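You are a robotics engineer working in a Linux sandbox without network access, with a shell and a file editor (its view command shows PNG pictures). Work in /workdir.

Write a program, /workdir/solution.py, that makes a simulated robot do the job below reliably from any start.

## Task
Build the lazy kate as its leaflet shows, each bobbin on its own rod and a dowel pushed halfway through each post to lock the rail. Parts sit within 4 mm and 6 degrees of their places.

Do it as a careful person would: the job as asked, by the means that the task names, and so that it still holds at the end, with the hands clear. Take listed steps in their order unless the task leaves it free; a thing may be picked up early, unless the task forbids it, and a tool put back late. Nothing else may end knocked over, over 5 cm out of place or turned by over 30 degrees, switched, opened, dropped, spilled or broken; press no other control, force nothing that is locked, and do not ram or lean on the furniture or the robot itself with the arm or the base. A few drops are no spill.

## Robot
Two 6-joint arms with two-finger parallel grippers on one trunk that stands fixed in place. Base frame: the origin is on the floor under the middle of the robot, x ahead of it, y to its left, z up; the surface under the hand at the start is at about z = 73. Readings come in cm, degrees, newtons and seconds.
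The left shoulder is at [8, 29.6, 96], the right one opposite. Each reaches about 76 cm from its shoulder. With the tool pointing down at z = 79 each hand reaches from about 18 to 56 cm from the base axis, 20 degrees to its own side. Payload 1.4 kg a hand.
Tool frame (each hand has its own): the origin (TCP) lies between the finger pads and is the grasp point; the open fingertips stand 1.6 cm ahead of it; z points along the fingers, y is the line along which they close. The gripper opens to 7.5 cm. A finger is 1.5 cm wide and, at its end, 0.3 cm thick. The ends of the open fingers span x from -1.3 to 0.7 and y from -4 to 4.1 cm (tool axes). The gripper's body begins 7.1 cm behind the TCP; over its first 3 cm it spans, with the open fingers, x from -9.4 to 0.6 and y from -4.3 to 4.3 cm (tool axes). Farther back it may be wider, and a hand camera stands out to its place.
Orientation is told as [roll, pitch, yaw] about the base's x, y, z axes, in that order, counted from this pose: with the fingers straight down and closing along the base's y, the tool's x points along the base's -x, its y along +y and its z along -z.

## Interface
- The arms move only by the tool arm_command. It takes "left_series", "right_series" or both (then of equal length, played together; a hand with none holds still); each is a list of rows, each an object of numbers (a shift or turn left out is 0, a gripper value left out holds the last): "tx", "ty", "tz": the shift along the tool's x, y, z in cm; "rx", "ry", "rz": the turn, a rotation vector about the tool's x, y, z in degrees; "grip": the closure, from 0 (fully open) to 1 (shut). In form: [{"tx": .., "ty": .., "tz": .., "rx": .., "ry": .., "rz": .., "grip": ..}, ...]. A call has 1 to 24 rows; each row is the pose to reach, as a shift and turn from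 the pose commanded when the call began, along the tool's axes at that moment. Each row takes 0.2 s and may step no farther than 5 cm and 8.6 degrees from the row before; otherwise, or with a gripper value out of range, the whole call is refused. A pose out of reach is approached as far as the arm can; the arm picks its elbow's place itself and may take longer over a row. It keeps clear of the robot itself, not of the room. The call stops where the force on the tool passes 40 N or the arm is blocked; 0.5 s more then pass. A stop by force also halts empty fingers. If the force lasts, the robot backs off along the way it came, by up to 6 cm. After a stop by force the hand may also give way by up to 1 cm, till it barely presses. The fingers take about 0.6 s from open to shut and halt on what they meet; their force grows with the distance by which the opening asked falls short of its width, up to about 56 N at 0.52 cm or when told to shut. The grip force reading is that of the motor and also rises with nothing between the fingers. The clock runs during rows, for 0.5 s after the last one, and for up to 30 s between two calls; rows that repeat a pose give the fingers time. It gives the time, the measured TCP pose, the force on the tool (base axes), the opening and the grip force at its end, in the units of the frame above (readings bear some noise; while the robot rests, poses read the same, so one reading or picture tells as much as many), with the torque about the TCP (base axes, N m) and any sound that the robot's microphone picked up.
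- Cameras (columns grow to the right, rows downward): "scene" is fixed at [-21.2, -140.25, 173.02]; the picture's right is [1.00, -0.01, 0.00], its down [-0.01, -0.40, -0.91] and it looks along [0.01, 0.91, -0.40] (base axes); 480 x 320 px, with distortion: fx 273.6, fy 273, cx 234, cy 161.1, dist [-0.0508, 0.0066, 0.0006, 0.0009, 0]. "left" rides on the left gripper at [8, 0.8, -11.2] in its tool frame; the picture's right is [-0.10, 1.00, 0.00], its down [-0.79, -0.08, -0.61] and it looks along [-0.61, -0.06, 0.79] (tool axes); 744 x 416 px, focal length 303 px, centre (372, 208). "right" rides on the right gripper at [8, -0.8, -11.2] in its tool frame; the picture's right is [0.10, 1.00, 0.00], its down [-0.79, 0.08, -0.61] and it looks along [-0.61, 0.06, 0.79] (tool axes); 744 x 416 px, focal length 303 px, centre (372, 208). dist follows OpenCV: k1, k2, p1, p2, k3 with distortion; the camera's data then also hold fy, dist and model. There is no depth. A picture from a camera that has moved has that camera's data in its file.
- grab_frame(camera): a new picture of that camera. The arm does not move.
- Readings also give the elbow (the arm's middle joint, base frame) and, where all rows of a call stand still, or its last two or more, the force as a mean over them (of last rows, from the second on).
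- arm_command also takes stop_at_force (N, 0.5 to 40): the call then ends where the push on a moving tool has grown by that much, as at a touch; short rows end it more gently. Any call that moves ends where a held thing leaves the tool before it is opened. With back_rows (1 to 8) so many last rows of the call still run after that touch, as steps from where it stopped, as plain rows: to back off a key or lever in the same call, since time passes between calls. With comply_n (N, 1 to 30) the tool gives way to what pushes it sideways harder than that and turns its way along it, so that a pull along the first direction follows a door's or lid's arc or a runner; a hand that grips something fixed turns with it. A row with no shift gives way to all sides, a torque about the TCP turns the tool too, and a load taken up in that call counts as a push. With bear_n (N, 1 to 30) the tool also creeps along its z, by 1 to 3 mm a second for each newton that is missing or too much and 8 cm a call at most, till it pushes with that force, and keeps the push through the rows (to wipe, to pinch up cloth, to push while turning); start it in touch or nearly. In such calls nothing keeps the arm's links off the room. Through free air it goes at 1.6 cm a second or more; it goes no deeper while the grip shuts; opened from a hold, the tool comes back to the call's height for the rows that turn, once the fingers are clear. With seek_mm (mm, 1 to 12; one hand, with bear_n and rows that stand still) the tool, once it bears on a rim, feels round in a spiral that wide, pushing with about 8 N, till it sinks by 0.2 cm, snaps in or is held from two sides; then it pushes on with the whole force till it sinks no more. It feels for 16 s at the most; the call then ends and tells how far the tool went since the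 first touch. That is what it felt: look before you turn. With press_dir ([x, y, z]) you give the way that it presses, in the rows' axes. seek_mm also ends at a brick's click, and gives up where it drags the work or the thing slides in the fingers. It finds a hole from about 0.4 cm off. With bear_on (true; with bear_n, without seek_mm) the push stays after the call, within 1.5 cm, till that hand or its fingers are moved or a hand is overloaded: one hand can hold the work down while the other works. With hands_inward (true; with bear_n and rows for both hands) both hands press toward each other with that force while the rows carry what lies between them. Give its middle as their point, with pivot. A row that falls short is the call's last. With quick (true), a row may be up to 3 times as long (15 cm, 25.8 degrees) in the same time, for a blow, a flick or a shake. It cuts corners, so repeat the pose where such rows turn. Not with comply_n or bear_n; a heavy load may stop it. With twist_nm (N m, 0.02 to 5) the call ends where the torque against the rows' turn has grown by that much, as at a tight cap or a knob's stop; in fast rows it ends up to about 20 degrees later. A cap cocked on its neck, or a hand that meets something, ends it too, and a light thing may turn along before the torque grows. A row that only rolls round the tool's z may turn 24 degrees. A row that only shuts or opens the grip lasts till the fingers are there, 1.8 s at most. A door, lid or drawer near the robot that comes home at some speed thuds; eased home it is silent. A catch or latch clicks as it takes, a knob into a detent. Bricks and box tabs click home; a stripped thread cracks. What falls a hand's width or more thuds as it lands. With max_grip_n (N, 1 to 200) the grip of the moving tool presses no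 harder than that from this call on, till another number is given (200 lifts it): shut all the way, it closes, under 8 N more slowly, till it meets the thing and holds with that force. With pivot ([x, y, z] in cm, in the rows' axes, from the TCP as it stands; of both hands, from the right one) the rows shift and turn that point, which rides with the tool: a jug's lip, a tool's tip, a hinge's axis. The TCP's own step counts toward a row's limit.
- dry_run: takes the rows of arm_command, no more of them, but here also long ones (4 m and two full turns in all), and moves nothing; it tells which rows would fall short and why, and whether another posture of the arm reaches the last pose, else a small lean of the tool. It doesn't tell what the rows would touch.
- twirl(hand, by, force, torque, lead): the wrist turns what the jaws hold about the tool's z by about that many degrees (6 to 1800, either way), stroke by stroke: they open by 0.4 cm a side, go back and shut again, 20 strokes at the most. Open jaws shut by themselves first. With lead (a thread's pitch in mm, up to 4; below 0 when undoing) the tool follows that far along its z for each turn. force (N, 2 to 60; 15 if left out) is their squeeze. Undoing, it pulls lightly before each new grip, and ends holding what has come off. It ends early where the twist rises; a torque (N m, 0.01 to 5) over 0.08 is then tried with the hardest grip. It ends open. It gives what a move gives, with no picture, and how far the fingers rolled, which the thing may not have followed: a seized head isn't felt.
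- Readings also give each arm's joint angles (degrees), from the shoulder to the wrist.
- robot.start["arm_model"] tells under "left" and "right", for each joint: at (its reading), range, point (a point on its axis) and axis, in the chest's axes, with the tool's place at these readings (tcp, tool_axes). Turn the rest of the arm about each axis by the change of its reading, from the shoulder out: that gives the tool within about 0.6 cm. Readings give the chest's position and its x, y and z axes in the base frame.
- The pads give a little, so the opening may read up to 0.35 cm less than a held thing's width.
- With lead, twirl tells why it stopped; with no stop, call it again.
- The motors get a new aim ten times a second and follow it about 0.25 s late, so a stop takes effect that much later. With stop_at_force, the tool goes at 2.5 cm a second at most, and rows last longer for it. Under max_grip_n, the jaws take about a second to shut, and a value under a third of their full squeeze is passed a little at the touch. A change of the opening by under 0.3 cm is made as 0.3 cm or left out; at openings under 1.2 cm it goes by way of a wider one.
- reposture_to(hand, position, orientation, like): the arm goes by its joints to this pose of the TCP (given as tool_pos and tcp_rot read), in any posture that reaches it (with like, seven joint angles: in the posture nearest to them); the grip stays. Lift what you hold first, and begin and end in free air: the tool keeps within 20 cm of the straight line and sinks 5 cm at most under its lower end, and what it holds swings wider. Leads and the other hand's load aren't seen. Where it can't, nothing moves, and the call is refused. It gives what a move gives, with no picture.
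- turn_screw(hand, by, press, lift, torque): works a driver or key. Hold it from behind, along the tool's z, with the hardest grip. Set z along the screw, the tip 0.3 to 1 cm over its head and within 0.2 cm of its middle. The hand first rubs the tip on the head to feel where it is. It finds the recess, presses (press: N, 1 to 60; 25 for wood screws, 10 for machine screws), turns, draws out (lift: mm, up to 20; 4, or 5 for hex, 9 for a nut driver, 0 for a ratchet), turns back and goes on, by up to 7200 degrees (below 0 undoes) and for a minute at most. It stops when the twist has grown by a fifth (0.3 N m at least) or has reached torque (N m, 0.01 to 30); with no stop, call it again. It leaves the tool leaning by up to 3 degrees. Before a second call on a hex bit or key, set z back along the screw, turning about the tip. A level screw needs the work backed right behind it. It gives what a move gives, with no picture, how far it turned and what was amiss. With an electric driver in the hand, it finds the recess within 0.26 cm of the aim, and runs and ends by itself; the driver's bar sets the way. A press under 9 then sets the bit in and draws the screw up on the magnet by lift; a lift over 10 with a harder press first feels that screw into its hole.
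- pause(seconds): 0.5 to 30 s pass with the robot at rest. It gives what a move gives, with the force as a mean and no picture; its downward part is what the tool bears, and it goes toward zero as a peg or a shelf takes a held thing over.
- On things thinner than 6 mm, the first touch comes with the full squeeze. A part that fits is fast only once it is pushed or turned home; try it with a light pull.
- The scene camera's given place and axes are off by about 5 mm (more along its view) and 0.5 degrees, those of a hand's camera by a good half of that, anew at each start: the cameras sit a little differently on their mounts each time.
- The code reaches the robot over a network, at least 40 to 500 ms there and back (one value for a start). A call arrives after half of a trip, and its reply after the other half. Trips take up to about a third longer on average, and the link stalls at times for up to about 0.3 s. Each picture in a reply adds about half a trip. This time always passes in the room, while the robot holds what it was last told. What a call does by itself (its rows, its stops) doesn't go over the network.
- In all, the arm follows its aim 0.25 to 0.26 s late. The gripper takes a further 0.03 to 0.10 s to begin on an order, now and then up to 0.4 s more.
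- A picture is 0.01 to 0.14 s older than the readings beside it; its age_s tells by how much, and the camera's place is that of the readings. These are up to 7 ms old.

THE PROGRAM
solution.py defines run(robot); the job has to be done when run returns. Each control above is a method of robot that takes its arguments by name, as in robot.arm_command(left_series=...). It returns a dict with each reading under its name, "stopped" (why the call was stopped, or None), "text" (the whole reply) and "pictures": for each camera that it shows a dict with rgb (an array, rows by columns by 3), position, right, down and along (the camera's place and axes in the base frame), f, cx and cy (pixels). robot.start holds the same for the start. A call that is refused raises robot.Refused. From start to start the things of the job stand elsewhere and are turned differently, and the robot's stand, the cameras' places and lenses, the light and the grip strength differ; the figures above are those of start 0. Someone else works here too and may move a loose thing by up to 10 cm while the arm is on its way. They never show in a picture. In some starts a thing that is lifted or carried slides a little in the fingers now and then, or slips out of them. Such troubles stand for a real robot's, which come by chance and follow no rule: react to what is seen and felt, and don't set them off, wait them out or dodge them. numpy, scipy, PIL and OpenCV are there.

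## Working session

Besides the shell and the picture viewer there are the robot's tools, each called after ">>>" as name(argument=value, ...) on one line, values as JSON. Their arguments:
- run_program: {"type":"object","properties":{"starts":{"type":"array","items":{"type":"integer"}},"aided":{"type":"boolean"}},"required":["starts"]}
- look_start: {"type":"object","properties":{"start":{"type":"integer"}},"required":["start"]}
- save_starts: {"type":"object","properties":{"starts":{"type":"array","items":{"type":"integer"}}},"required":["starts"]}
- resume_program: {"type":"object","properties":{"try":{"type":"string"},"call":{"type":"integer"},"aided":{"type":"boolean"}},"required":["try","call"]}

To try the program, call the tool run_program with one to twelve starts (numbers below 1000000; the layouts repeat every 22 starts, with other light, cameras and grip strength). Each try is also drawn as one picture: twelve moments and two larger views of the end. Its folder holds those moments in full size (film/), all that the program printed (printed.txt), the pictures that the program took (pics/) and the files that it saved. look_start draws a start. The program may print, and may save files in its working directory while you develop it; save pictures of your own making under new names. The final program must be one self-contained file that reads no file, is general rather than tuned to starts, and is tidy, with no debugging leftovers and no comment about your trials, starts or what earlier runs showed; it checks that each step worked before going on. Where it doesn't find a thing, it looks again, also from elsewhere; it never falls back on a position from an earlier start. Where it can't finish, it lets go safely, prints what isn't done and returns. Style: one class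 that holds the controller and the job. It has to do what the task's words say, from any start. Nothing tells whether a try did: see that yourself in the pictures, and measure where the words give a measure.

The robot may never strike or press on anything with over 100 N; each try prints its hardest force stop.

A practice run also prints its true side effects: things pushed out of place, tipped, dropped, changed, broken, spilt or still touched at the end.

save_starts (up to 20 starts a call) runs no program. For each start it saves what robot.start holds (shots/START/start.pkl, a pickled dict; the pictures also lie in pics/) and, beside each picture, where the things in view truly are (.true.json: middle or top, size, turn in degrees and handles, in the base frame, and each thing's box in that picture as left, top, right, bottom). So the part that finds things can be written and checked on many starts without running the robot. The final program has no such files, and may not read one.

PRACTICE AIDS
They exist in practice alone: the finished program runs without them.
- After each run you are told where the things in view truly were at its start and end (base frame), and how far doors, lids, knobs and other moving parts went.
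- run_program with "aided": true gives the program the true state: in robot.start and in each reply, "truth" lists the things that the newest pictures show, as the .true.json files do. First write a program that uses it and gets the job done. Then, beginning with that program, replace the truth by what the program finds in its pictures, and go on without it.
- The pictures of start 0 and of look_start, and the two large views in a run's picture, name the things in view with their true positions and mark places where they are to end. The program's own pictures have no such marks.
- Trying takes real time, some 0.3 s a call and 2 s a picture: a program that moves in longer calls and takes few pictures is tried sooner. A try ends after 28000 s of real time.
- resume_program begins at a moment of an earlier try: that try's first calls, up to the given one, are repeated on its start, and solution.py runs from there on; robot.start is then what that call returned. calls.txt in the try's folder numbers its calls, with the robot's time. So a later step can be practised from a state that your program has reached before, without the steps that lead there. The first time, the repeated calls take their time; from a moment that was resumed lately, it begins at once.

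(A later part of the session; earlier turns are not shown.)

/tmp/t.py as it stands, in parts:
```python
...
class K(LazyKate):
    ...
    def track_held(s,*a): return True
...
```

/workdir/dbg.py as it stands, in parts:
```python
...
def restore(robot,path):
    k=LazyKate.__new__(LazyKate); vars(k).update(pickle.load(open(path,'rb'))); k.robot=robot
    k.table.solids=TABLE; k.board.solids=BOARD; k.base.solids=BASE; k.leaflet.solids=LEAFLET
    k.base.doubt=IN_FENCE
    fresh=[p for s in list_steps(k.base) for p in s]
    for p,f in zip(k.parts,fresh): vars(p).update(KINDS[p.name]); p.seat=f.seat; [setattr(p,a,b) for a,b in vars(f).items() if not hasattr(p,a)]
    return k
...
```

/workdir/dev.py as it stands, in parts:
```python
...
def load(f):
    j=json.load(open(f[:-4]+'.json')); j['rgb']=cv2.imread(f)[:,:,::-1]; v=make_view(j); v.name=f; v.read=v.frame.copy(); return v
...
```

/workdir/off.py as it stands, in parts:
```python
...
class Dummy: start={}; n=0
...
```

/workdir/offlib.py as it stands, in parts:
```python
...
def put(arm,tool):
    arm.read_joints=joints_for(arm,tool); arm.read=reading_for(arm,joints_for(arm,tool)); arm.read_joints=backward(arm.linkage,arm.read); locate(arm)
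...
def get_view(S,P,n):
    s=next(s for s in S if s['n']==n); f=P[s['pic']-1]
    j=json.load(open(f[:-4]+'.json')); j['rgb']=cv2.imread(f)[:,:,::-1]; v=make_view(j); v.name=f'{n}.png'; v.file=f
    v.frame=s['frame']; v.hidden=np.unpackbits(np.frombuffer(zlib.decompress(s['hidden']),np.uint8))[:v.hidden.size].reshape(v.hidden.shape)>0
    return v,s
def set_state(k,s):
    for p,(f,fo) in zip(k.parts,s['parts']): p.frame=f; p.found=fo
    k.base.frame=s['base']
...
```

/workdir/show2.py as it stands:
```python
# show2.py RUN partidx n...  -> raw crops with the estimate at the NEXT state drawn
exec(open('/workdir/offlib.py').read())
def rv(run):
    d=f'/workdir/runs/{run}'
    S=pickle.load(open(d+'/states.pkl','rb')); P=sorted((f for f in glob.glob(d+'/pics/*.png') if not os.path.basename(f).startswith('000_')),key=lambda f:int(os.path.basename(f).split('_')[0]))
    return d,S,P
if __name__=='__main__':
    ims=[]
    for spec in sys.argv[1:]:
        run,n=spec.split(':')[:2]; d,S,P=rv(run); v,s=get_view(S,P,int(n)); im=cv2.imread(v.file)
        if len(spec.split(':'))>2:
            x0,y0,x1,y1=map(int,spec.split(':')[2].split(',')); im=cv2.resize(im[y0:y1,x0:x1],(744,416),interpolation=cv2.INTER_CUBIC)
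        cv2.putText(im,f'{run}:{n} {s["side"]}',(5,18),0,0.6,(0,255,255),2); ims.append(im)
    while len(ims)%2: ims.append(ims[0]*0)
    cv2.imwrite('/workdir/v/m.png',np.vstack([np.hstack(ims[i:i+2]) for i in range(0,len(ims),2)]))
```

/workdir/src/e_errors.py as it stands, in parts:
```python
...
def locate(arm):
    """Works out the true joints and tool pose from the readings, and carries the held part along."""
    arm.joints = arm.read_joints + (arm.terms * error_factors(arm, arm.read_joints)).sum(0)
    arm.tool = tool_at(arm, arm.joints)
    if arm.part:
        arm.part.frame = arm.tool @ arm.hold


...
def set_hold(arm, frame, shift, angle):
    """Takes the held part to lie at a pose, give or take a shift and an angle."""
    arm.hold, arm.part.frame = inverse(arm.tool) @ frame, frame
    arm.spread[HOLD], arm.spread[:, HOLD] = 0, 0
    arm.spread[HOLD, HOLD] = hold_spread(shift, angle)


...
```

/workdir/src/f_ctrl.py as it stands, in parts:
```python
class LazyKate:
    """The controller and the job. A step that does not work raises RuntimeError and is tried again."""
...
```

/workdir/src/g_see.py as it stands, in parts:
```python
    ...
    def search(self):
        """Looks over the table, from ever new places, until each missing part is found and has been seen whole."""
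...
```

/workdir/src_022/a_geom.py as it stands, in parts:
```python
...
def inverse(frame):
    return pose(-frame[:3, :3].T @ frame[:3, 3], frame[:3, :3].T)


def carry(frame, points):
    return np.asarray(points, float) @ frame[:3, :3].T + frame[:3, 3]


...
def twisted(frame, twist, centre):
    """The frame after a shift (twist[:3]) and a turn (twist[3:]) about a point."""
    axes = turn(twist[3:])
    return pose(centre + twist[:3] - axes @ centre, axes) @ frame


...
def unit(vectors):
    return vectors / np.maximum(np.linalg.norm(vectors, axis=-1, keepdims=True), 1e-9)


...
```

View /workdir/v/m.png

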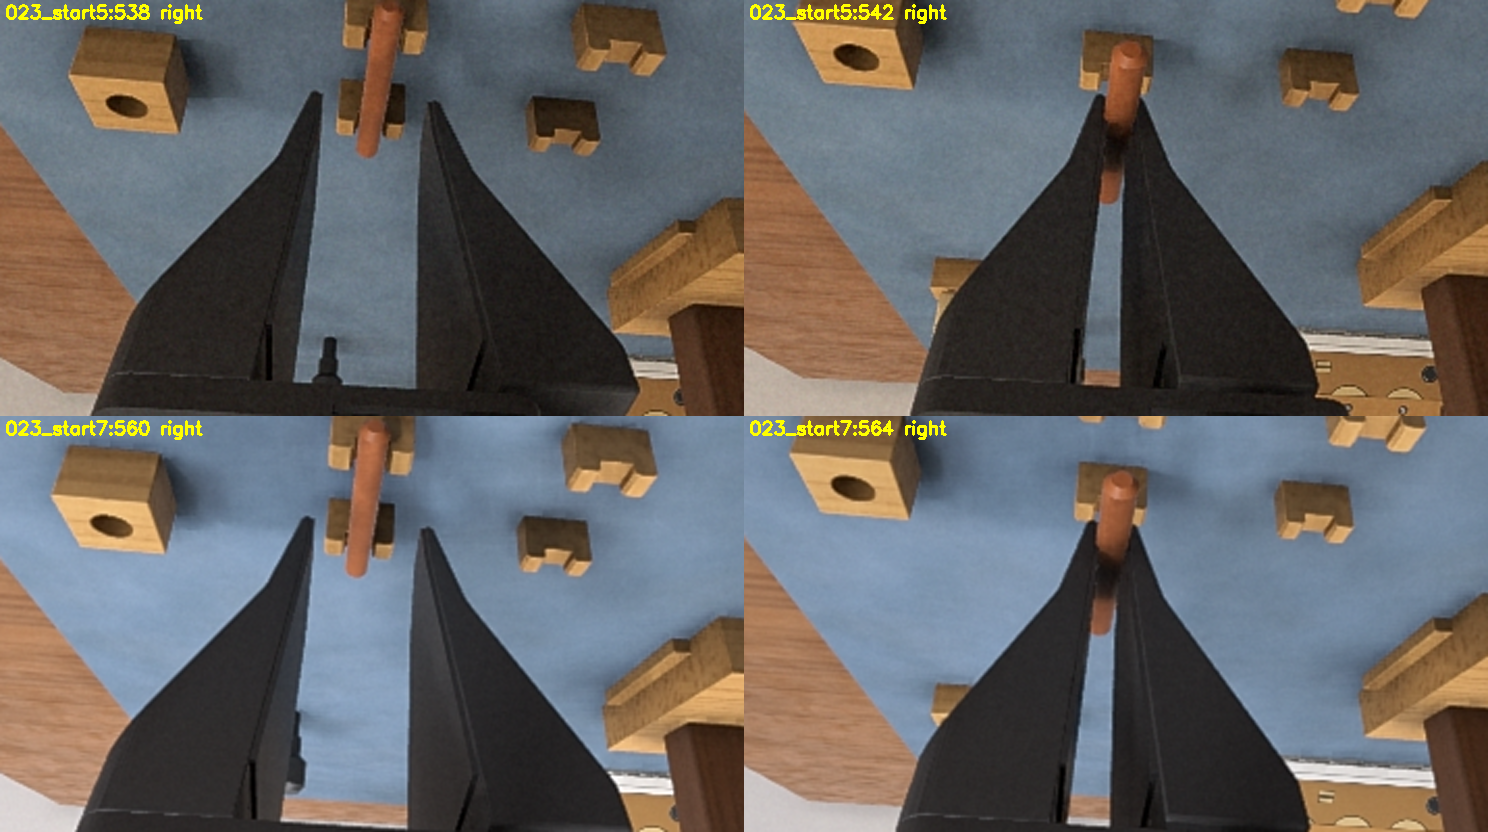

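```bash
cd /workdir && sed -n 205,350p runs/023_start3/notes.txt | grep -vE "anchor|route|sight base" | cut -c1-200
```

```text
[64] t=128.6 left n=6  tool=[ 0.24 35.03 13.27] F=[-0.3, -0.7, -2.0] gap=2.7 head pan, tilt: [4.1, 59.7]
[65] held own post True 0.71 149 [-0.26 -0.03  0.2   0.26 -3.15 -0.44]
[65] PLAN post left 5.0 grip [ 0.34  0.02 10.3 ] toolz [ 0.49  0.01 -0.87] drop 0.0 stop None
[66] t=133.2 left n=13  tool=[ 1.22 12.36 15.26] F=[-3.0, 0.7, -0.9] gap=2.7 head pan, tilt: [4.1, 59.7]
[67] t=136.7 right n=12  tool=[-8.3  -5.78 17.37] F=[0.1, -0.7, 1.8] gap=7.5 head pan, tilt: [4.1, 59.7]
[68] t=139.5 left n=9 {'stop_at_force': 15} tool=[ 1.76 13.05 14.76] F=[0.0, 0.5, 1.0] gap=2.7 head pan, tilt: [4.1, 59.7]
[70] held own post True 0.75 147 [-0.1   0.02  0.06 -0.11 -2.   -1.07]
[70] held witness post True 0.62 55 [-0.2  -0.01  0.06  0.07 -1.03 -2.6 ]
[70] OFF height=3.86 aside=0.27 angle=2.06 est [ 1.3  13.05 12.57] true [ 1.3 13.1 10.8] tilt 3 | host est [-0.01  0.    1.21] true [0.  0.  1.2] tilt 0 doubt [-0.01 -0.    0.  ]
[71] t=144.4 left n=9 {'stop_at_force': 15} tool=[ 1.71 12.94 13.26] F=[0.1, -0.8, 0.6] gap=2.7 head pan, tilt: [4.1, 59.7]
[73] held own post True 0.72 148 [ 0.06 -0.02  0.01 -0.06 -0.5  -0.02]
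[73] held witness post True 0.68 56 [-0.11 -0.    0.02 -0.   -0.48 -0.78]
[73] OFF height=2.41 aside=0.10 angle=0.43 est [ 1.12 12.87 11.11] true [ 1.1 12.9  9.4] tilt 1 | host est [-0.01 -0.    1.2 ] true [0.  0.  1.2] tilt 0 doubt [-0.01 -0.    0.  ]
[73] ERR [ 0.08  0.08 -0.  ]
[74] t=150.0 left n=14 {'stop_at_force': 12} tool=[ 1.84 12.88 12.66] F=[-2.1, -0.1, 0.5] gap=2.7 STOP stopped in row 12 (left hand): the force on the tool changed by as much as was asked; the command
[76] held own post True 0.71 146 [ 0.07 -0.02  0.02  0.01 -0.06 -0.01]
[76] held witness post True 0.76 58 [-0.14  0.    0.01  0.05  0.02 -0.54]
[76] OFF height=1.86 aside=0.02 angle=0.24 est [ 1.19 12.82 10.56] true [ 1.2 12.8  8.8] tilt 0 | host est [-0.  -0.   1.2] true [0.  0.  1.2] tilt 0 doubt [-0.01 -0.    0.  ]
[77] t=169.5 left n=6 {'bear_n': 12, 'seek_mm': 4} tool=[ 1.82 12.91 12.56] F=[-3.3, 0.8, 6.4] gap=2.7 the left tool went since the first touch: [-0.01, -0.03, 0.0] | head pan, tilt: [4.1, 59.7]
[79] held own post True 0.73 146 [ 0.07 -0.02  0.03 -0.04  0.5  -0.09]
[79] held witness post True 0.75 57 [-0.14  0.   -0.    0.06  0.3  -0.78]
[79] OFF height=1.86 aside=0.04 angle=0.40 est [ 1.17 12.79 10.56] true [ 1.2 12.8  8.8] tilt 1 | host est [ 0.   -0.01  1.2 ] true [0.  0.  1.2] tilt 0 doubt [-0.01 -0.    0.  ]
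[80] t=176.0 left n=9 {'stop_at_force': 15} tool=[ 1.47 12.94 14.46] F=[-0.4, 0.3, 2.8] gap=2.7 STOP stopped in row 9 (left hand): the force on the tool changed by as much as was asked; the commanded 
[82] held own post True 0.76 146 [ 0.11 -0.01 -0.03 -0.09  0.06 -0.23]
[82] held witness post True 0.61 51 [-0.1   0.01  0.01  0.04  0.5  -0.29]
[82] OFF height=3.66 aside=0.45 angle=1.01 est [ 0.78 12.88 12.35] true [ 0.7 12.9 10.6] tilt 1 | host est [ 0.   -0.01  1.19] true [0.  0.  1.2] tilt 0 doubt [-0.01 -0.    0.  ]
[83] t=180.6 left n=9 {'stop_at_force': 15} tool=[ 2.72 12.85 14.05] F=[-1.4, -0.7, 12.9] gap=2.7 head pan, tilt: [4.1, 59.7]
[85] SLID [-0.04 -0.01  0.23  0.54  8.23  0.84] 30 99
[85] held own post True 0.82 134 [-0.06 -0.    0.01  0.01  0.07 -0.13]
[85] held witness post True 0.8 60 [ 0.06 -0.   -0.01 -0.   -0.22  0.13]
[85] OFF height=3.28 aside=0.93 angle=5.72 est [ 2.16 12.81 11.98] true [ 2.  12.8 10. ] tilt 6 | host est [ 0.01 -0.01  1.2 ] true [0.  0.  1.2] tilt 0 doubt [-0.01 -0.01  0.  ]
[85] ERR [ 0.02 -1.15  0.  ]
[86] t=185.6 left n=9 {'stop_at_force': 15} tool=[ 1.8  12.77 12.89] F=[2.9, -0.2, 0.7] gap=2.7 head pan, tilt: [4.1, 59.7]
[88] held own post True 0.82 131 [-0.01  0.01  0.03 -0.03  0.14 -0.28]
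[88] held witness post True 0.78 58 [-0.16  0.01 -0.08  0.03  0.05  0.33]
[88] OFF height=1.91 aside=0.09 angle=0.49 est [ 1.26 12.79 10.61] true [ 1.2 12.8  9.1] tilt 0 | host est [ 0.01 -0.02  1.2 ] true [0.  0.  1.2] tilt 0 doubt [-0.01 -0.    0.  ]
[88] ERR [ 0.01 -0.1   0.  ]
[89] t=191.2 left n=14 {'stop_at_force': 12} tool=[ 1.78 12.84 12.65] F=[-1.9, 0.5, 2.4] gap=2.7 STOP stopped in row 13 (left hand): the force on the tool changed by as much as was asked; the commande
[91] held own post True 0.84 126 [ 0.05 -0.01  0.25 -0.07  0.04 -0.27]
[91] held witness post True 0.73 59 [-0.14  0.01 -0.01  0.06 -0.02  0.28]
[91] OFF height=1.88 aside=0.04 angle=0.38 est [ 1.13 12.79 10.58] true [ 1.1 12.8  8.8] tilt 1 | host est [ 0.01 -0.02  1.2 ] true [0.  0.  1.2] tilt 0 doubt [-0.01 -0.    0.  ]
[92] t=210.6 left n=6 {'bear_n': 12, 'seek_mm': 4} tool=[ 1.65 12.82 12.47] F=[2.5, -1.1, 7.9] gap=2.69 the left tool went since the first touch: [-0.02, -0.01, -0.02] | head pan, tilt: [4.1, 59.7]
[94] held own post True 0.85 123 [ 0.   -0.02 -0.03  0.    2.79 -0.51]
[94] held witness post True 0.76 58 [-0.11  0.   -0.13  0.03  1.57  0.21]
[94] OFF height=1.78 aside=0.10 angle=1.07 est [ 1.08 12.77 10.47] true [ 1.1 12.8  8.8] tilt 1 | host est [ 0.01 -0.02  1.2 ] true [0.  0.  1.2] tilt 0 doubt [-0.01 -0.    0.  ]
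[95] t=216.2 left n=9 {'stop_at_force': 15} tool=[ 1.25 12.93 14.06] F=[-0.8, 0.7, 12.2] gap=2.69 head pan, tilt: [4.1, 59.7]
[97] held own post True 0.92 108 [-0.13 -0.03  0.06 -0.38  5.5  -0.25]
[97] held witness post True 0.55 51 [ 0.01  0.01  0.08 -0.02  2.96 -0.11]
[97] OFF height=3.48 aside=0.80 angle=6.53 est [ 0.37 12.8  12.18] true [ 0.2 12.8 10.6] tilt 8 | host est [ 0.01 -0.02  1.19] true [0.  0.  1.2] tilt 0 doubt [-0.01 -0.01  0.  ]
[98] t=220.9 left n=9 {'stop_at_force': 15} tool=[ 2.73 12.83 13.67] F=[1.9, -0.2, 9.3] gap=2.7 head pan, tilt: [4.1, 59.7]
[100] SLID [ 0.28  0.05  0.13 -0.41 17.07 -0.01] 11 78
[100] held own post True 0.88 106 [ 0.16  0.01  0.05 -0.13  1.25  0.05]
[100] held witness post True 0.66 65 [-0.14 -0.   -0.04 -0.13 -0.69 -0.38]
[100] OFF height=2.94 aside=0.35 angle=14.67 est [ 1.5  12.87 11.64] true [ 1.2 12.9 10.5] tilt 14 | host est [ 0.01 -0.04  1.2 ] true [0.  0.  1.2] tilt 0 doubt [0.   0.03 0.  ]
[100] ERR [ 0.14 -0.91  0.  ]
[101] t=225.7 left n=10 {'stop_at_force': 15} tool=[ 1.68 12.75 13.8 ] F=[-1.5, 1.1, 8.1] gap=2.7 head pan, tilt: [4.1, 59.7]
[103] SLID [ 0.97 -0.02  0.17  1.25 10.04  0.46] -1 77
[103] held own post True 0.85 121 [ 0.1   0.01  0.11 -0.04  1.75  0.28]
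[103] held witness post True 0.82 62 [-0.11 -0.01 -0.13  0.05 -1.57  0.45]
[103] OFF height=2.04 aside=0.81 angle=9.83 est [ 0.35 12.76 10.74] true [ 0.3 12.8 10.6] tilt 9 | host est [ 0.02 -0.06  1.21] true [0.  0.  1.2] tilt 0 doubt [0.   0.04 0.  ]
[103] ERR [ 0.02  0.26 -0.  ]
[104] t=230.7 left n=10 {'stop_at_force': 15} tool=[ 1.33 12.7  14.14] F=[-1.1, 1.0, 5.7] gap=2.7 head pan, tilt: [4.1, 59.7]
[106] held own post True 0.73 122 [-0.17 -0.04 -0.13  0.    1.23 -0.02]
[106] held witness post True 0.77 62 [-0.23  0.11 -0.11  0.21  2.09  0.2 ]
[106] OFF height=1.80 aside=0.98 angle=2.88 est [ 0.19 12.69 10.51] true [ 0.2 12.6 10.6] tilt 4 | host est [ 0.02 -0.07  1.21] true [0.  0.  1.2] tilt 0 doubt [0.01 0.04 0.  ]
[106] ERR [-0.02  0.81  0.  ]
[107] t=235.8 left n=9 {'stop_at_force': 15} tool=[ 1.65 12.63 13.88] F=[-2.0, -0.6, 6.2] gap=2.7 head pan, tilt: [4.1, 59.7]
[109] held own post True 0.78 121 [-0.07 -0.02 -0.03 -0.04  0.94 -0.09]
[109] held witness post True 0.79 63 [-0.02  0.03  0.02  0.07  0.61  0.51]
[109] OFF height=1.77 aside=0.46 angle=2.08 est [ 0.75 12.55 10.48] true [ 0.7 12.4 10.6] tilt 3 | host est [ 0.02 -0.08  1.22] true [0.  0.  1.2] tilt 0 doubt [0.   0.04 0.  ]
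[109] ERR [-0.15  0.3   0.  ]
[110] t=240.8 left n=9 {'stop_at_force': 15} tool=[ 1.75 12.69 14.  ] F=[-0.9, -0.3, 5.2] gap=2.7 head pan, tilt: [4.1, 59.7]
[112] held own post True 0.87 122 [-0.02 -0.01  0.03 -0.13  1.31  0.08]
[112] held witness post True 0.76 63 [-0.03  0.03 -0.01  0.06  0.32  0.09]
[112] OFF height=1.86 aside=0.36 angle=1.71 est [ 0.82 12.65 10.58] true [ 0.8 12.6 10.6] tilt 2 | host est [ 0.02 -0.08  1.22] true [0.  0.  1.2] tilt 0 doubt [0.01 0.04 0.  ]
[112] ERR [-0.08  0.25  0.  ]
[113] t=246.5 left n=14 {'stop_at_force': 12} tool=[ 1.99 12.76 12.9 ] F=[2.1, -0.3, 2.2] gap=2.7 head pan, tilt: [4.1, 59.7]
[115] held own post True 0.86 125 [0.01 0.   0.11 0.   2.07 0.53]
[115] held witness post True 0.91 56 [-0.    0.02 -0.06 -0.01 -1.04  0.17]
[115] OFF height=0.72 aside=0.05 angle=0.62 est [ 1.19 12.74  9.45] true [ 1.2 12.7  9.5] tilt 0 | host est [ 0.02 -0.1   1.24] true [0.  0.  1.2] tilt 0 doubt [0.01 0.04 0.  ]
[116] t=250.0 left n=4 {'stop_at_force': 12} tool=[ 2.02 12.74 12.18] F=[-3.3, 0.7, 6.2] gap=2.7 head pan, tilt: [4.1, 59.7]
[118] held own post True 0.89 129 [-0.05  0.01  0.1   0.02  1.98  0.88]
[118] held witness post True 0.9 59 [-0.02  0.04 -0.02 -0.02 -0.96  0.04]
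[118] OFF height=-0.00 aside=0.04 angle=0.42 est [ 1.2  12.7   8.73] true [ 1.2 12.8  8.8] tilt 0 | host est [ 0.02 -0.1   1.24] true [0.  0.  1.2] tilt 0 doubt [0.   0.04 0.  ]
[119] t=253.3 left n=1 {'max_grip_n': 200} tool=[ 1.81 12.8  11.76] F=[-0.2, -0.3, 1.1] gap=3.5 head pan, tilt: [4.1, 59.7]
[120] t=255.9 left n=8  tool=[-3.29 12.55 12.97] F=[0.0, 1.2, 1.0] gap=3.5 head pan, tilt: [4.1, 59.7]
[122] seated post [(0.87, 237, 0.03), (0.87, 237, 0.03), (0.87, 237, 0.03)]
[122] CONFIRM post True height=0.00 aside=0.04 angle=0.16 est [ 1.18 12.68  8.73] true [ 1.2 12.8  8.8] tilt 0 axial 0.02
[122] STEP rod ck_122.pkl t=255.9 cpu=24
```

```bash
cd /workdir && cat > t18.py <<'E'
import re,glob,sys,numpy as np
for f in sorted(glob.glob(f'/workdir/runs/{sys.argv[1]}*/notes.txt')):
    step=''; last=None
    for l in open(f):
        if 'STEP' in l: step=l.split('STEP')[1].split('ck_')[0].strip(); first=True
        if 'SLID' in l: print(f.split('/')[-2],step,l.strip())
        m=re.search(r'OFF.*?est \[(.*?)\] true \[(.*?)\] tilt (\S+)',l)
        if m:
            e=np.array(m[1].split(),float)-np.array(m[2].split(),float)
            if np.linalg.norm(e)>0.4 and last!=step: print(f.split('/')[-2],step,l.split()[0],'   est-true',e.round(2)); last=step
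E
python t18.py 023
```

```text
023_start1 rail [377]    est-true [ 0.08  6.88 -0.09]
023_start12 rod [152] SLID [ 0.05  0.01  0.29 -0.82 -3.83 -1.47] 2 20
023_start17 rod [105] SLID [ 0.09  0.01  0.07  0.07 -0.49 -0.12] 6 14
023_start3 post [70]    est-true [ 0.   -0.05  1.77]
023_start3 post [85] SLID [-0.04 -0.01  0.23  0.54  8.23  0.84] 30 99
023_start3 post [100] SLID [ 0.28  0.05  0.13 -0.41 17.07 -0.01] 11 78
023_start3 post [103] SLID [ 0.97 -0.02  0.17  1.25 10.04  0.46] -1 77
023_start3 washer [303] SLID [ 0.56  0.02 -0.13  0.84 -1.12  0.31] -3 43
023_start3 rail [500] SLID [-0.14 -0.13 -0.22  0.56  6.83  0.66] -47 78
023_start3 dowel [585]    est-true [-0.48  0.02  0.09]
023_start3 peg [681] SLID [-0.04  0.05 -0.56  0.73 -2.76 -1.38] 2 44
023_start3 guide [742] SLID [ 0.04  0.1   0.01 -0.02 -0.82 -0.08] 11 21
023_start4 rod [101] SLID [ 0.18  0.01 -0.02  0.08  4.54  0.28] 7 27
023_start5 post [75]    est-true [ 0.04 -0.03 -0.46]
023_start5 rod [133] SLID [ 0.05  0.06 -0.02  1.1   2.34 -0.06] 8 17
023_start5 washer [191] SLID [-0.01 -0.    0.16  0.26 -0.32  0.18] 23 36
023_start5 dowel [542] SLID [ 0.8  -0.03 -1.3   0.24  3.74 -0.16] 8 16
023_start6 post [37] SLID [  1.67   0.02   0.82   0.75 -10.14   0.45] 64 113
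023_start6 post [37]    est-true [-0.13  0.05  0.68]
023_start6 post [49] SLID [ 0.36 -0.01  0.48 -0.    5.4   0.13] 70 124
023_start6 washer [249] SLID [-0.29  0.02  0.34 -0.05 -0.05  0.35] 25 39
023_start6 washer [254]    est-true [ 0.45  0.12 -0.06]
023_start6 peg [592] SLID [ 0.05  0.01  0.03  0.02 -3.9   0.35] 26 41
023_start7 blue bobbin [317] SLID [-0.33  0.04 -0.48 -0.64 -2.   -0.13] 45 82
023_start7 dowel [464] SLID [-0.05 -0.04 -0.28  1.58 37.1   0.54] 1 24
023_start7 dowel [469] SLID [  0.27   0.01   0.08   1.25 -16.4    1.3 ] 4 24
023_start7 dowel [469]    est-true [-0.6  -0.6  -0.05]
023_start7 dowel [564] SLID [ 1.91  0.04 -0.76 -2.67 39.48 -0.15] 9 68
023_start8 washer [238] SLID [-0.14  0.01  0.01 -0.26  0.12 -0.05] 24 38
```

```bash
cd /workdir && sed -n 191,206p runs/023_start3/notes.txt | grep -vE "route" | cut -c1-170; python show2.py 023_start3:60 023_start3:65 023_start3:69 023_start3:70
```

```text
[55] STEP post ck_55.pkl t=107.5 cpu=14
[55] PLAN post left 9.9 grip [ 0.   0.  10.5] toolz [ 0.5   0.   -0.87] drop 0.0 stop None
[56] t=115.5 left n=24  tool=[-3.05 34.98 16.05] F=[0.5, 0.4, 1.7] gap=3.52 head pan, tilt: [4.1, 59.7]
[57] t=116.8 left n=1  tool=[-2.88 34.87 15.38] F=[-2.5, -0.5, -0.7] gap=3.52 head pan, tilt: [4.1, 59.7]
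[58] t=118.1 left n=1 {'max_grip_n': 200} tool=[-2.85 34.74 15.4 ] F=[-1.6, -1.5, 0.2] gap=4.62 head pan, tilt: [4.1, 59.7]
[59] anchor left 0.98 228 [-0.01 -0.01 -0.07  0.08  0.09  0.1 ]
[59] sight post True 0.79 198 [ 0.17  0.02 -0.07  0.15  0.99  0.56] 
[60] t=121.0 left n=5  tool=[-0.97 35.06 12.93] F=[-2.7, -0.4, 0.5] gap=4.62 head pan, tilt: [4.1, 59.7]
[61] anchor left 0.98 215 [-0.01 -0.11 -0.02  0.08 -0.01  0.07]
[61] sight post True 0.84 236 [ 0.12  0.01 -0.05  0.22  0.66  0.42] 
[62] t=124.1 left n=6 {'stop_at_force': 15} tool=[ 0.22 35.02 10.64] F=[-0.9, 0.2, 2.0] gap=4.62 head pan, tilt: [4.1, 59.7]
[62] miss [ 0.06 -0.02 -0.05]
[63] t=126.4 left n=1 {'max_grip_n': 200} tool=[ 0.26 35.02 10.57] F=[-2.8, -1.5, 1.3] gap=2.7 head pan, tilt: [4.1, 59.7]
[64] t=128.6 left n=6  tool=[ 0.24 35.03 13.27] F=[-0.3, -0.7, -2.0] gap=2.7 head pan, tilt: [4.1, 59.7]
[65] anchor left 0.98 192 [ 0.03 -0.09  0.03  0.07  0.16  0.01]Traceback (most recent call last):
  File "/workdir/show2.py", line 10, in <module>
    run,n=spec.split(':')[:2]; d,S,P=rv(run); v,s=get_view(S,P,int(n)); im=cv2.imread(v.file)
                                                  ~~~~~~~~^^^^^^^^^^^^
  File "<string>", line 33, in get_view
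StopIteration
```

```bash
cd /workdir && python show2.py 023_start3:65 023_start3:69 023_start3:70 023_start6:32 023_start6:36 023_start6:37; sed -n 100,160p runs/023_start6/notes.txt | grep -E "held|SLID|OFF" | cut -c1-170
```

```text
[31] held own post True 0.88 130 [-0.01 -0.02  0.04  0.36  0.49  0.23]
[37] SLID [  1.67   0.02   0.82   0.75 -10.14   0.45] 64 113
[37] held own post True 0.76 156 [-0.07 -0.   -0.01  0.04  0.22 -0.21]
[37] held witness post True 0.85 73 [ 0.09 -0.13 -0.19 -0.06 -0.22 -0.05]
[37] OFF height=2.50 aside=0.25 angle=10.68 est [  0.97 -12.85  11.18] true [  1.1 -12.9  10.5] tilt 11 | host est [0.03 0.04 1.18] true [0.  0.  1.2] tilt 0 doubt [0.01 
[40] held own post True 0.77 156 [-0.    0.01  0.    0.11 -0.18 -0.12]
[40] held witness post True 0.87 70 [-0.    0.   -0.01 -0.    0.5  -0.07]
[40] OFF height=2.58 aside=0.29 angle=0.76 est [  1.36 -12.52  11.26] true [  1.3 -12.5  10.6] tilt 1 | host est [0.04 0.04 1.18] true [0.  0.  1.2] tilt 0 doubt [0.   0.
[43] held own post True 0.74 152 [-0.22 -0.01  0.05  0.08  0.94 -0.2 ]
[43] held witness post True 0.82 72 [-0.15  0.04  0.03  0.08  2.06  0.24]
[43] OFF height=2.53 aside=0.14 angle=0.91 est [  1.34 -12.7   11.2 ] true [  1.2 -12.7  10.6] tilt 2 | host est [0.04 0.03 1.18] true [0.  0.  1.2] tilt 0 doubt [0.   0.
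[46] held own post True 0.75 150 [-0.17 -0.    0.05 -0.01  1.17 -0.23]
[46] held witness post True 0.85 72 [-0.11  0.03  0.02  0.05  2.38  0.06]
[46] OFF height=2.54 aside=0.15 angle=1.59 est [  1.2  -12.63  11.21] true [  1.1 -12.7  10.6] tilt 3 | host est [0.04 0.03 1.18] true [0.  0.  1.2] tilt 0 doubt [0.   0.
[49] SLID [ 0.36 -0.01  0.48 -0.    5.4   0.13] 70 124
[49] held own post True 0.84 141 [-0.04 -0.   -0.    0.03 -0.68 -0.05]
[49] held witness post True 0.99 80 [ 0.02 -0.04 -0.15 -0.01  0.23 -0.06]
[49] OFF height=1.90 aside=0.06 angle=4.53 est [  1.21 -12.73  10.58] true [  1.2 -12.7  10.6] tilt 5 | host est [0.04 0.01 1.19] true [0.  0.  1.2] tilt 0 doubt [0.01 0.Traceback (most recent call last):
  File "/workdir/show2.py", line 10, in <module>
    run,n=spec.split(':')[:2]; d,S,P=rv(run); v,s=get_view(S,P,int(n)); im=cv2.imread(v.file)
                                                  ~~~~~~~~^^^^^^^^^^^^
  File "<string>", line 33, in get_view
StopIteration
```

```bash
cd /workdir && python show2.py 023_start3:65 023_start3:69 023_start3:70 023_start6:31 023_start6:36 023_start6:37
```

```text
(no output)
```

View /workdir/v/m.png

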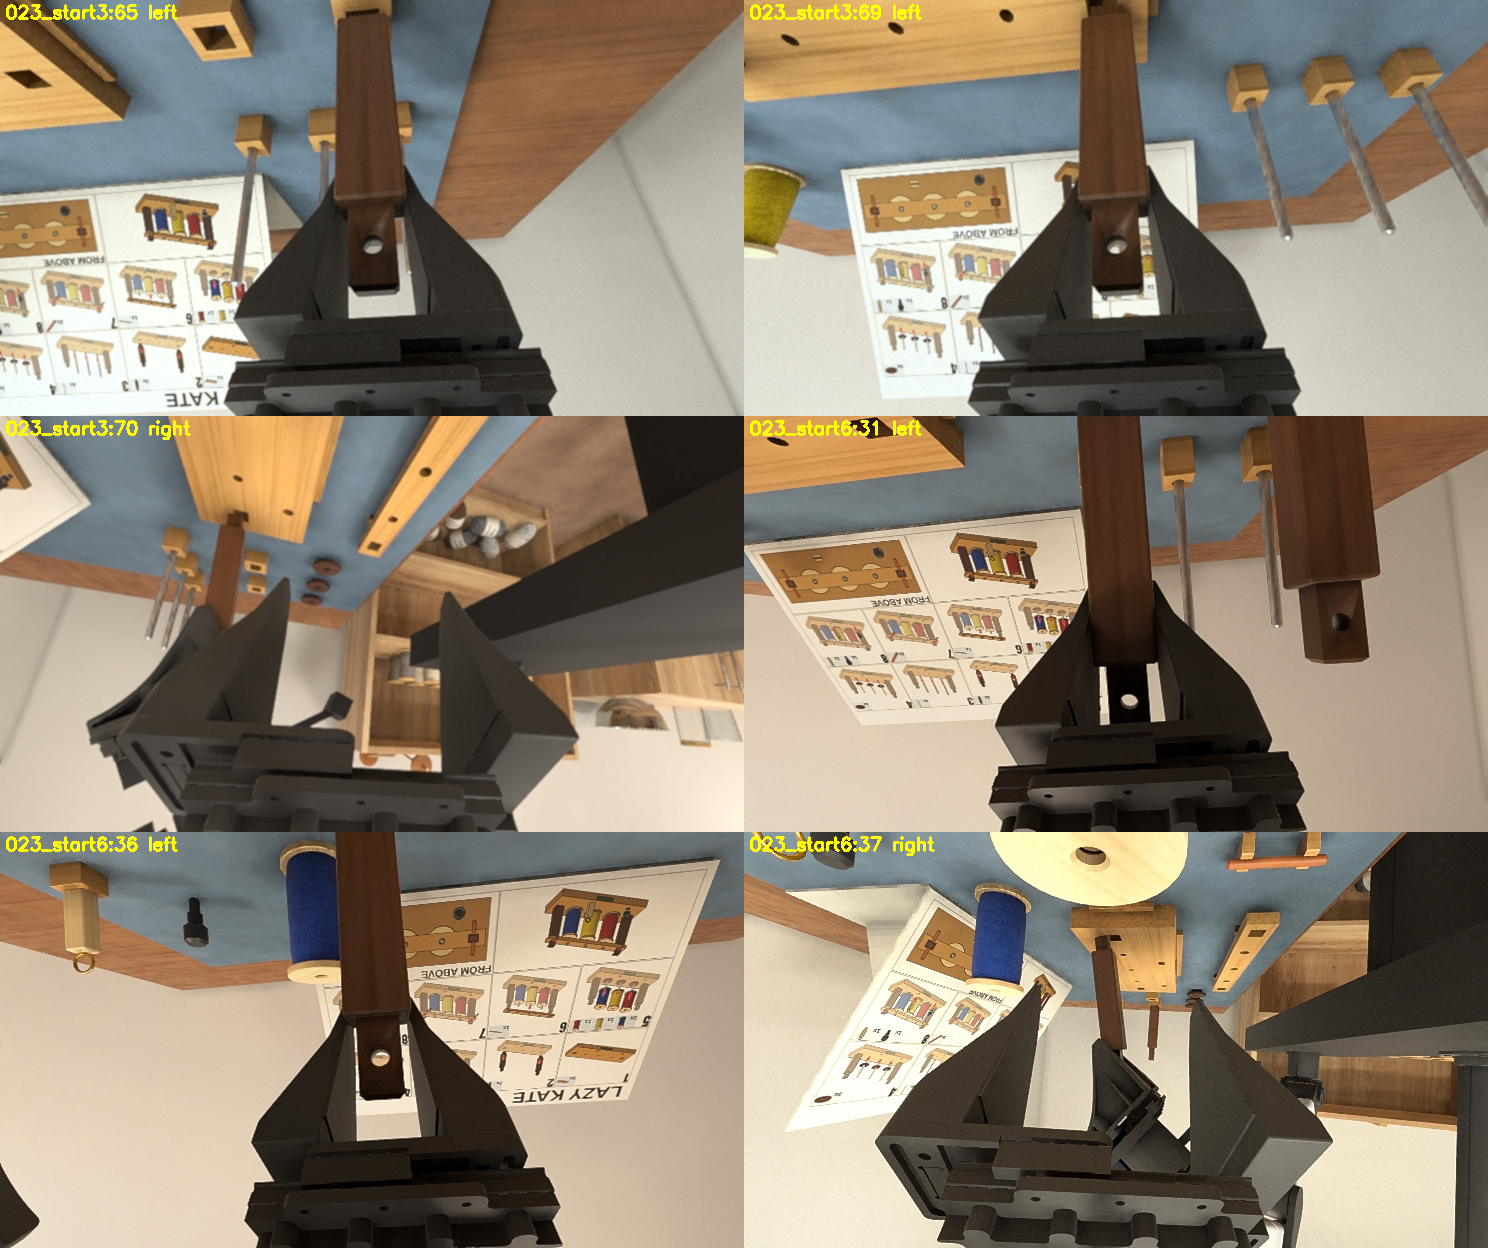

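```bash
cd /workdir && cat off.py; cat ed.py; cat mk.py; cat > mkcases.py <<'E'
# collects held-part cases from runs -> cases.pkl
__name__='x'
exec(open('/workdir/show2.py').read())
import re
cases=[]
for d in sorted(glob.glob('/workdir/runs/023_*')):
    run=os.path.basename(d); _,S,P=rv(run); byn={s['n']:s for s in S}
    L=open(d+'/notes.txt').read().split('\n'); cks=sorted(int(f.split('_')[-1][:-4]) for f in glob.glob(d+'/ck_*.pkl'))
    names=[p.name for p in restore(Dummy(),f'{d}/ck_{cks[0]}.pkl').parts]
    for i,l in enumerate(L):
        m=re.match(r'\[(\d+)\] held own (.*?) (True|False|None)',l)
        if not m: continue
        n=int(m[1]); two='witness' in L[i+1]; slid='SLID' in L[i-1]
        idx=[c for c in cks if c<=n]; ck=idx[-1]; idx=len(idx)-1
        if idx>15 or names[idx]!=m[2]: continue
        err=None
        if two:
            o=next((x for x in L[i:i+9] if 'OFF' in x),''); mm=re.search(r'OFF.*?est \[(.*?)\] true \[(.*?)\]',o)
            if mm: err=np.linalg.norm(np.array(mm[1].split(),float)-np.array(mm[2].split(),float))
        cases.append(dict(run=run,ns=[n-1,n] if two else [n],idx=idx,ck=ck,slid=slid,err=err,name=m[2]))
pickle.dump(cases,open('cases.pkl','wb'))
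from collections import Counter
print(Counter((c['name'],len(c['ns'])) for c in cases))
E
python mkcases.py
```

```text
import glob,sys,pickle,time,os,types
os.chdir('/tmp')
for _f in sorted(glob.glob('/workdir/src/[a-y]_*.py')): pass
exec(compile(''.join(open(f).read() for f in sorted(glob.glob('/workdir/src/[a-y]_*.py'))),'src','exec'))
exec(open('/workdir/dbg.py').read())
os.chdir('/workdir')
class Dummy: start={}; n=0
LazyKate.note=lambda s,*a:print(*a)
import re
def sub(f,a,b,n=1):
    f='/workdir/src/'+f+'.py'; s=open(f).read(); assert s.count(a)>=1,(f,a); open(f,'w').write(s.replace(a,b,n))
def redef(f,name,new):
    """replace a whole function or method"""
    f='/workdir/src/'+f+'.py'; s=open(f).read()
    m=re.search(r'^( *)def '+name+r'\(.*?\n(?=\n*(?:\1[^ \n]|[^ \n]|\Z))',s,re.S|re.M); assert m,name
    open(f,'w').write(s[:m.start()]+new.strip('\n')+'\n'+s[m.end():] if new else s[:m.start()]+s[m.end():].lstrip('\n'))
import glob,sys
src=''.join(open(f).read() for f in sorted(glob.glob('/workdir/src/[a-y]_*.py')))
out=src+'\n'+open('/workdir/dbg.py').read()+'\n'+''.join(open(f).read() for f in sys.argv[1:])
compile(out,'s','exec')
open('/workdir/solution.py','w').write(out)
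Counter({('rod', 2): 178, ('washer', 2): 166, ('post', 2): 141, ('dowel', 2): 116, ('rail', 2): 51, ('rod', 1): 36, ('washer', 1): 36, ('yellow bobbin', 2): 34, ('blue bobbin', 2): 34, ('red bobbin', 2): 31, ('post', 1): 24, ('dowel', 1): 19, ('peg', 2): 15, ('guide', 2): 13, ('rail', 1): 10, ('yellow bobbin', 1): 8, ('blue bobbin', 1): 8, ('red bobbin', 1): 7, ('peg', 1): 5, ('guide', 1): 3})
```

```bash
cd /workdir && cp -r src src_023 && cat > t19.py <<'E'
# hold tracker harness: t19.py stride [name regex] [part 0/1]
__name__='x'
exec(open('/workdir/show2.py').read())
import re,copy
from collections import defaultdict
cases=pickle.load(open('cases.pkl','rb')); stride=int(sys.argv[1]); rx=sys.argv[2] if len(sys.argv)>2 else ''
half=int(sys.argv[3]) if len(sys.argv)>3 else None
LOG=[]
LazyKate.note=lambda s,*a:LOG.append(a)
cache={}
def setup(c):
    if c['run'] not in cache: cache[c['run']]=rv(c['run'])
    d,S,P=cache[c['run']]; k=restore(Dummy(),f"{d}/ck_{c['ck']}.pkl"); k.unknown=[]
    vs=[get_view(S,P,n) for n in c['ns']]; set_state(k,vs[-1][1]); views=[]
    for v,s in vs:
        a=k.left if s['side']=='left' else k.right; put(a,s['tool']); a.gap=s['gap']; a.bend=a.bend@inverse(a.tool)@s['tool']; locate(a); v.arm=a; views.append(v)
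    arm=views[0].arm; p=k.parts[c['idx']]; arm.part=p; p.found=True; arm.width=arm.gap+0.1; set_hold(arm,p.frame,0.1,1.5)
    return k,arm,p,views
def dist(p,A,B):
    pts=np.array([(0,0,0),(0,0,p.length)]) if p.name!='rail' else np.array([(0,-14,0),(0,14,0)])
    return np.linalg.norm(carry(A,pts)-carry(B,pts),axis=1).max()
def trial(k,arm,p,views,frame):
    keep=copy.deepcopy({a:b for a,b in vars(arm).items() if a not in('part','linkage')}); f0=p.frame
    set_hold(arm,frame,0.1,1.5); LOG.clear(); k.track_held(arm,views); r=p.frame; sl=[l for l in LOG if l[0]=='SLID']
    vars(arm).update(keep); p.frame=f0; return r,sl
if os.environ.get('LIB') is None:
  rng=np.random.default_rng(1); stat=defaultdict(lambda:np.zeros(4)); t0=time.process_time(); cnt=defaultdict(int); tot=0
  for c in cases:
    if not re.search(rx,c['name']+str(len(c['ns']))) or (c['err'] or 0)>0.3 or (c['run'],c['name']) in (('023_start1','rail'),('023_start3','post'),('023_start6','post')): continue
    key=(c['name'].split()[-1],len(c['ns'])); cnt[key]+=1
    N=sum(1 for x in cases if (x['name'].split()[-1],len(x['ns']))==key); every=max(1,N//stride)
    if cnt[key]%every: continue
    tot+=1; seeds=rng.uniform(size=4)
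    if half is not None and tot%2!=half: continue
    k,arm,p,views=setup(c); f0=p.frame
    ref,sl=trial(k,arm,p,views,f0); jump=dist(p,ref,f0)>0.7
    if jump: print('JUMP',c['run'],c['ns'],c['name'],sl,'was slid' if c['slid'] else '')
    y=arm.tool[:3,1]; down=unit(-Z+y*y[2]); size=0.5+2.1*seeds[0] if p.name not in('washer','rail','dowel','peg') else 0.3+0.5*seeds[0]
    tw=np.r_[down*size,y*(seeds[1]-0.5)*16]
    base=f0 if jump else ref
    r,sl=trial(k,arm,p,views,twisted(base,-tw,arm.tool[:3,3])); bad=dist(p,r,base)>0.5
    if bad: print('MISS',c['run'],c['ns'],c['name'],'slide %.1f %.0f'%(size,(seeds[1]-0.5)*16),'left %.1f'%dist(p,r,base),[(s[1],s[2:]) for s in sl])
    stat[key]+=(1,jump,bad,0)
  for key,v in stat.items(): print(key,v[:3])
  print('cpu',time.process_time()-t0)
E
(python t19.py 12 '' 0 > /tmp/a0.txt &  python t19.py 12 '' 1 > /tmp/a1.txt; wait); cat /tmp/a0.txt /tmp/a1.txt | cut -c1-170 > /tmp/base.txt; grep -c MISS /tmp/base.txt; grep -c JUMP /tmp/base.txt; grep -vE "MISS" /tmp/base.txt
```

```text
70
4
JUMP 023_start3 [479, 480] rail [] 
JUMP 023_start5 [542] dowel [('SLID', array([ 0.92, -0.04, -1.52,  0.78,  4.58, -0.55]), 8, 17)] was slid
('rod', 1) [3. 0. 3.]
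('bobbin', 1) [11.  0.  0.]
('bobbin', 2) [7. 0. 0.]
('post', 2) [2. 0. 0.]
('rod', 2) [10.  0. 10.]
('washer', 2) [9. 0. 0.]
('post', 1) [7. 0. 6.]
('rail', 2) [5. 1. 1.]
('rail', 1) [4. 0. 0.]
('dowel', 1) [13.  1. 11.]
('peg', 1) [2. 0. 0.]
('peg', 2) [8. 0. 1.]
('guide', 2) [6. 0. 4.]
('washer', 1) [3. 0. 0.]
('guide', 1) [1. 0. 0.]
('dowel', 2) [2. 0. 1.]
cpu 57.862300182000006
JUMP 023_start12 [423, 424] rail [] 
JUMP 023_start7 [464] dowel [('SLID', array([-0.21,  0.03,  0.19,  1.95, 36.05,  1.05]), 1, 28)] was slid
('post', 1) [3. 0. 3.]
('washer', 1) [9. 0. 0.]
('bobbin', 1) [12.  0.  1.]
('rod', 1) [9. 0. 9.]
('post', 2) [6. 0. 3.]
('rod', 2) [2. 0. 2.]
('bobbin', 2) [5. 0. 0.]
('rail', 1) [5. 0. 0.]
('rail', 2) [5. 1. 1.]
('dowel', 2) [9. 0. 2.]
('dowel', 1) [6. 1. 4.]
('peg', 2) [7. 0. 0.]
('guide', 1) [2. 0. 1.]
('guide', 2) [7. 0. 6.]
('washer', 2) [3. 0. 0.]
('peg', 1) [3. 0. 1.]
cpu 58.027587666
```

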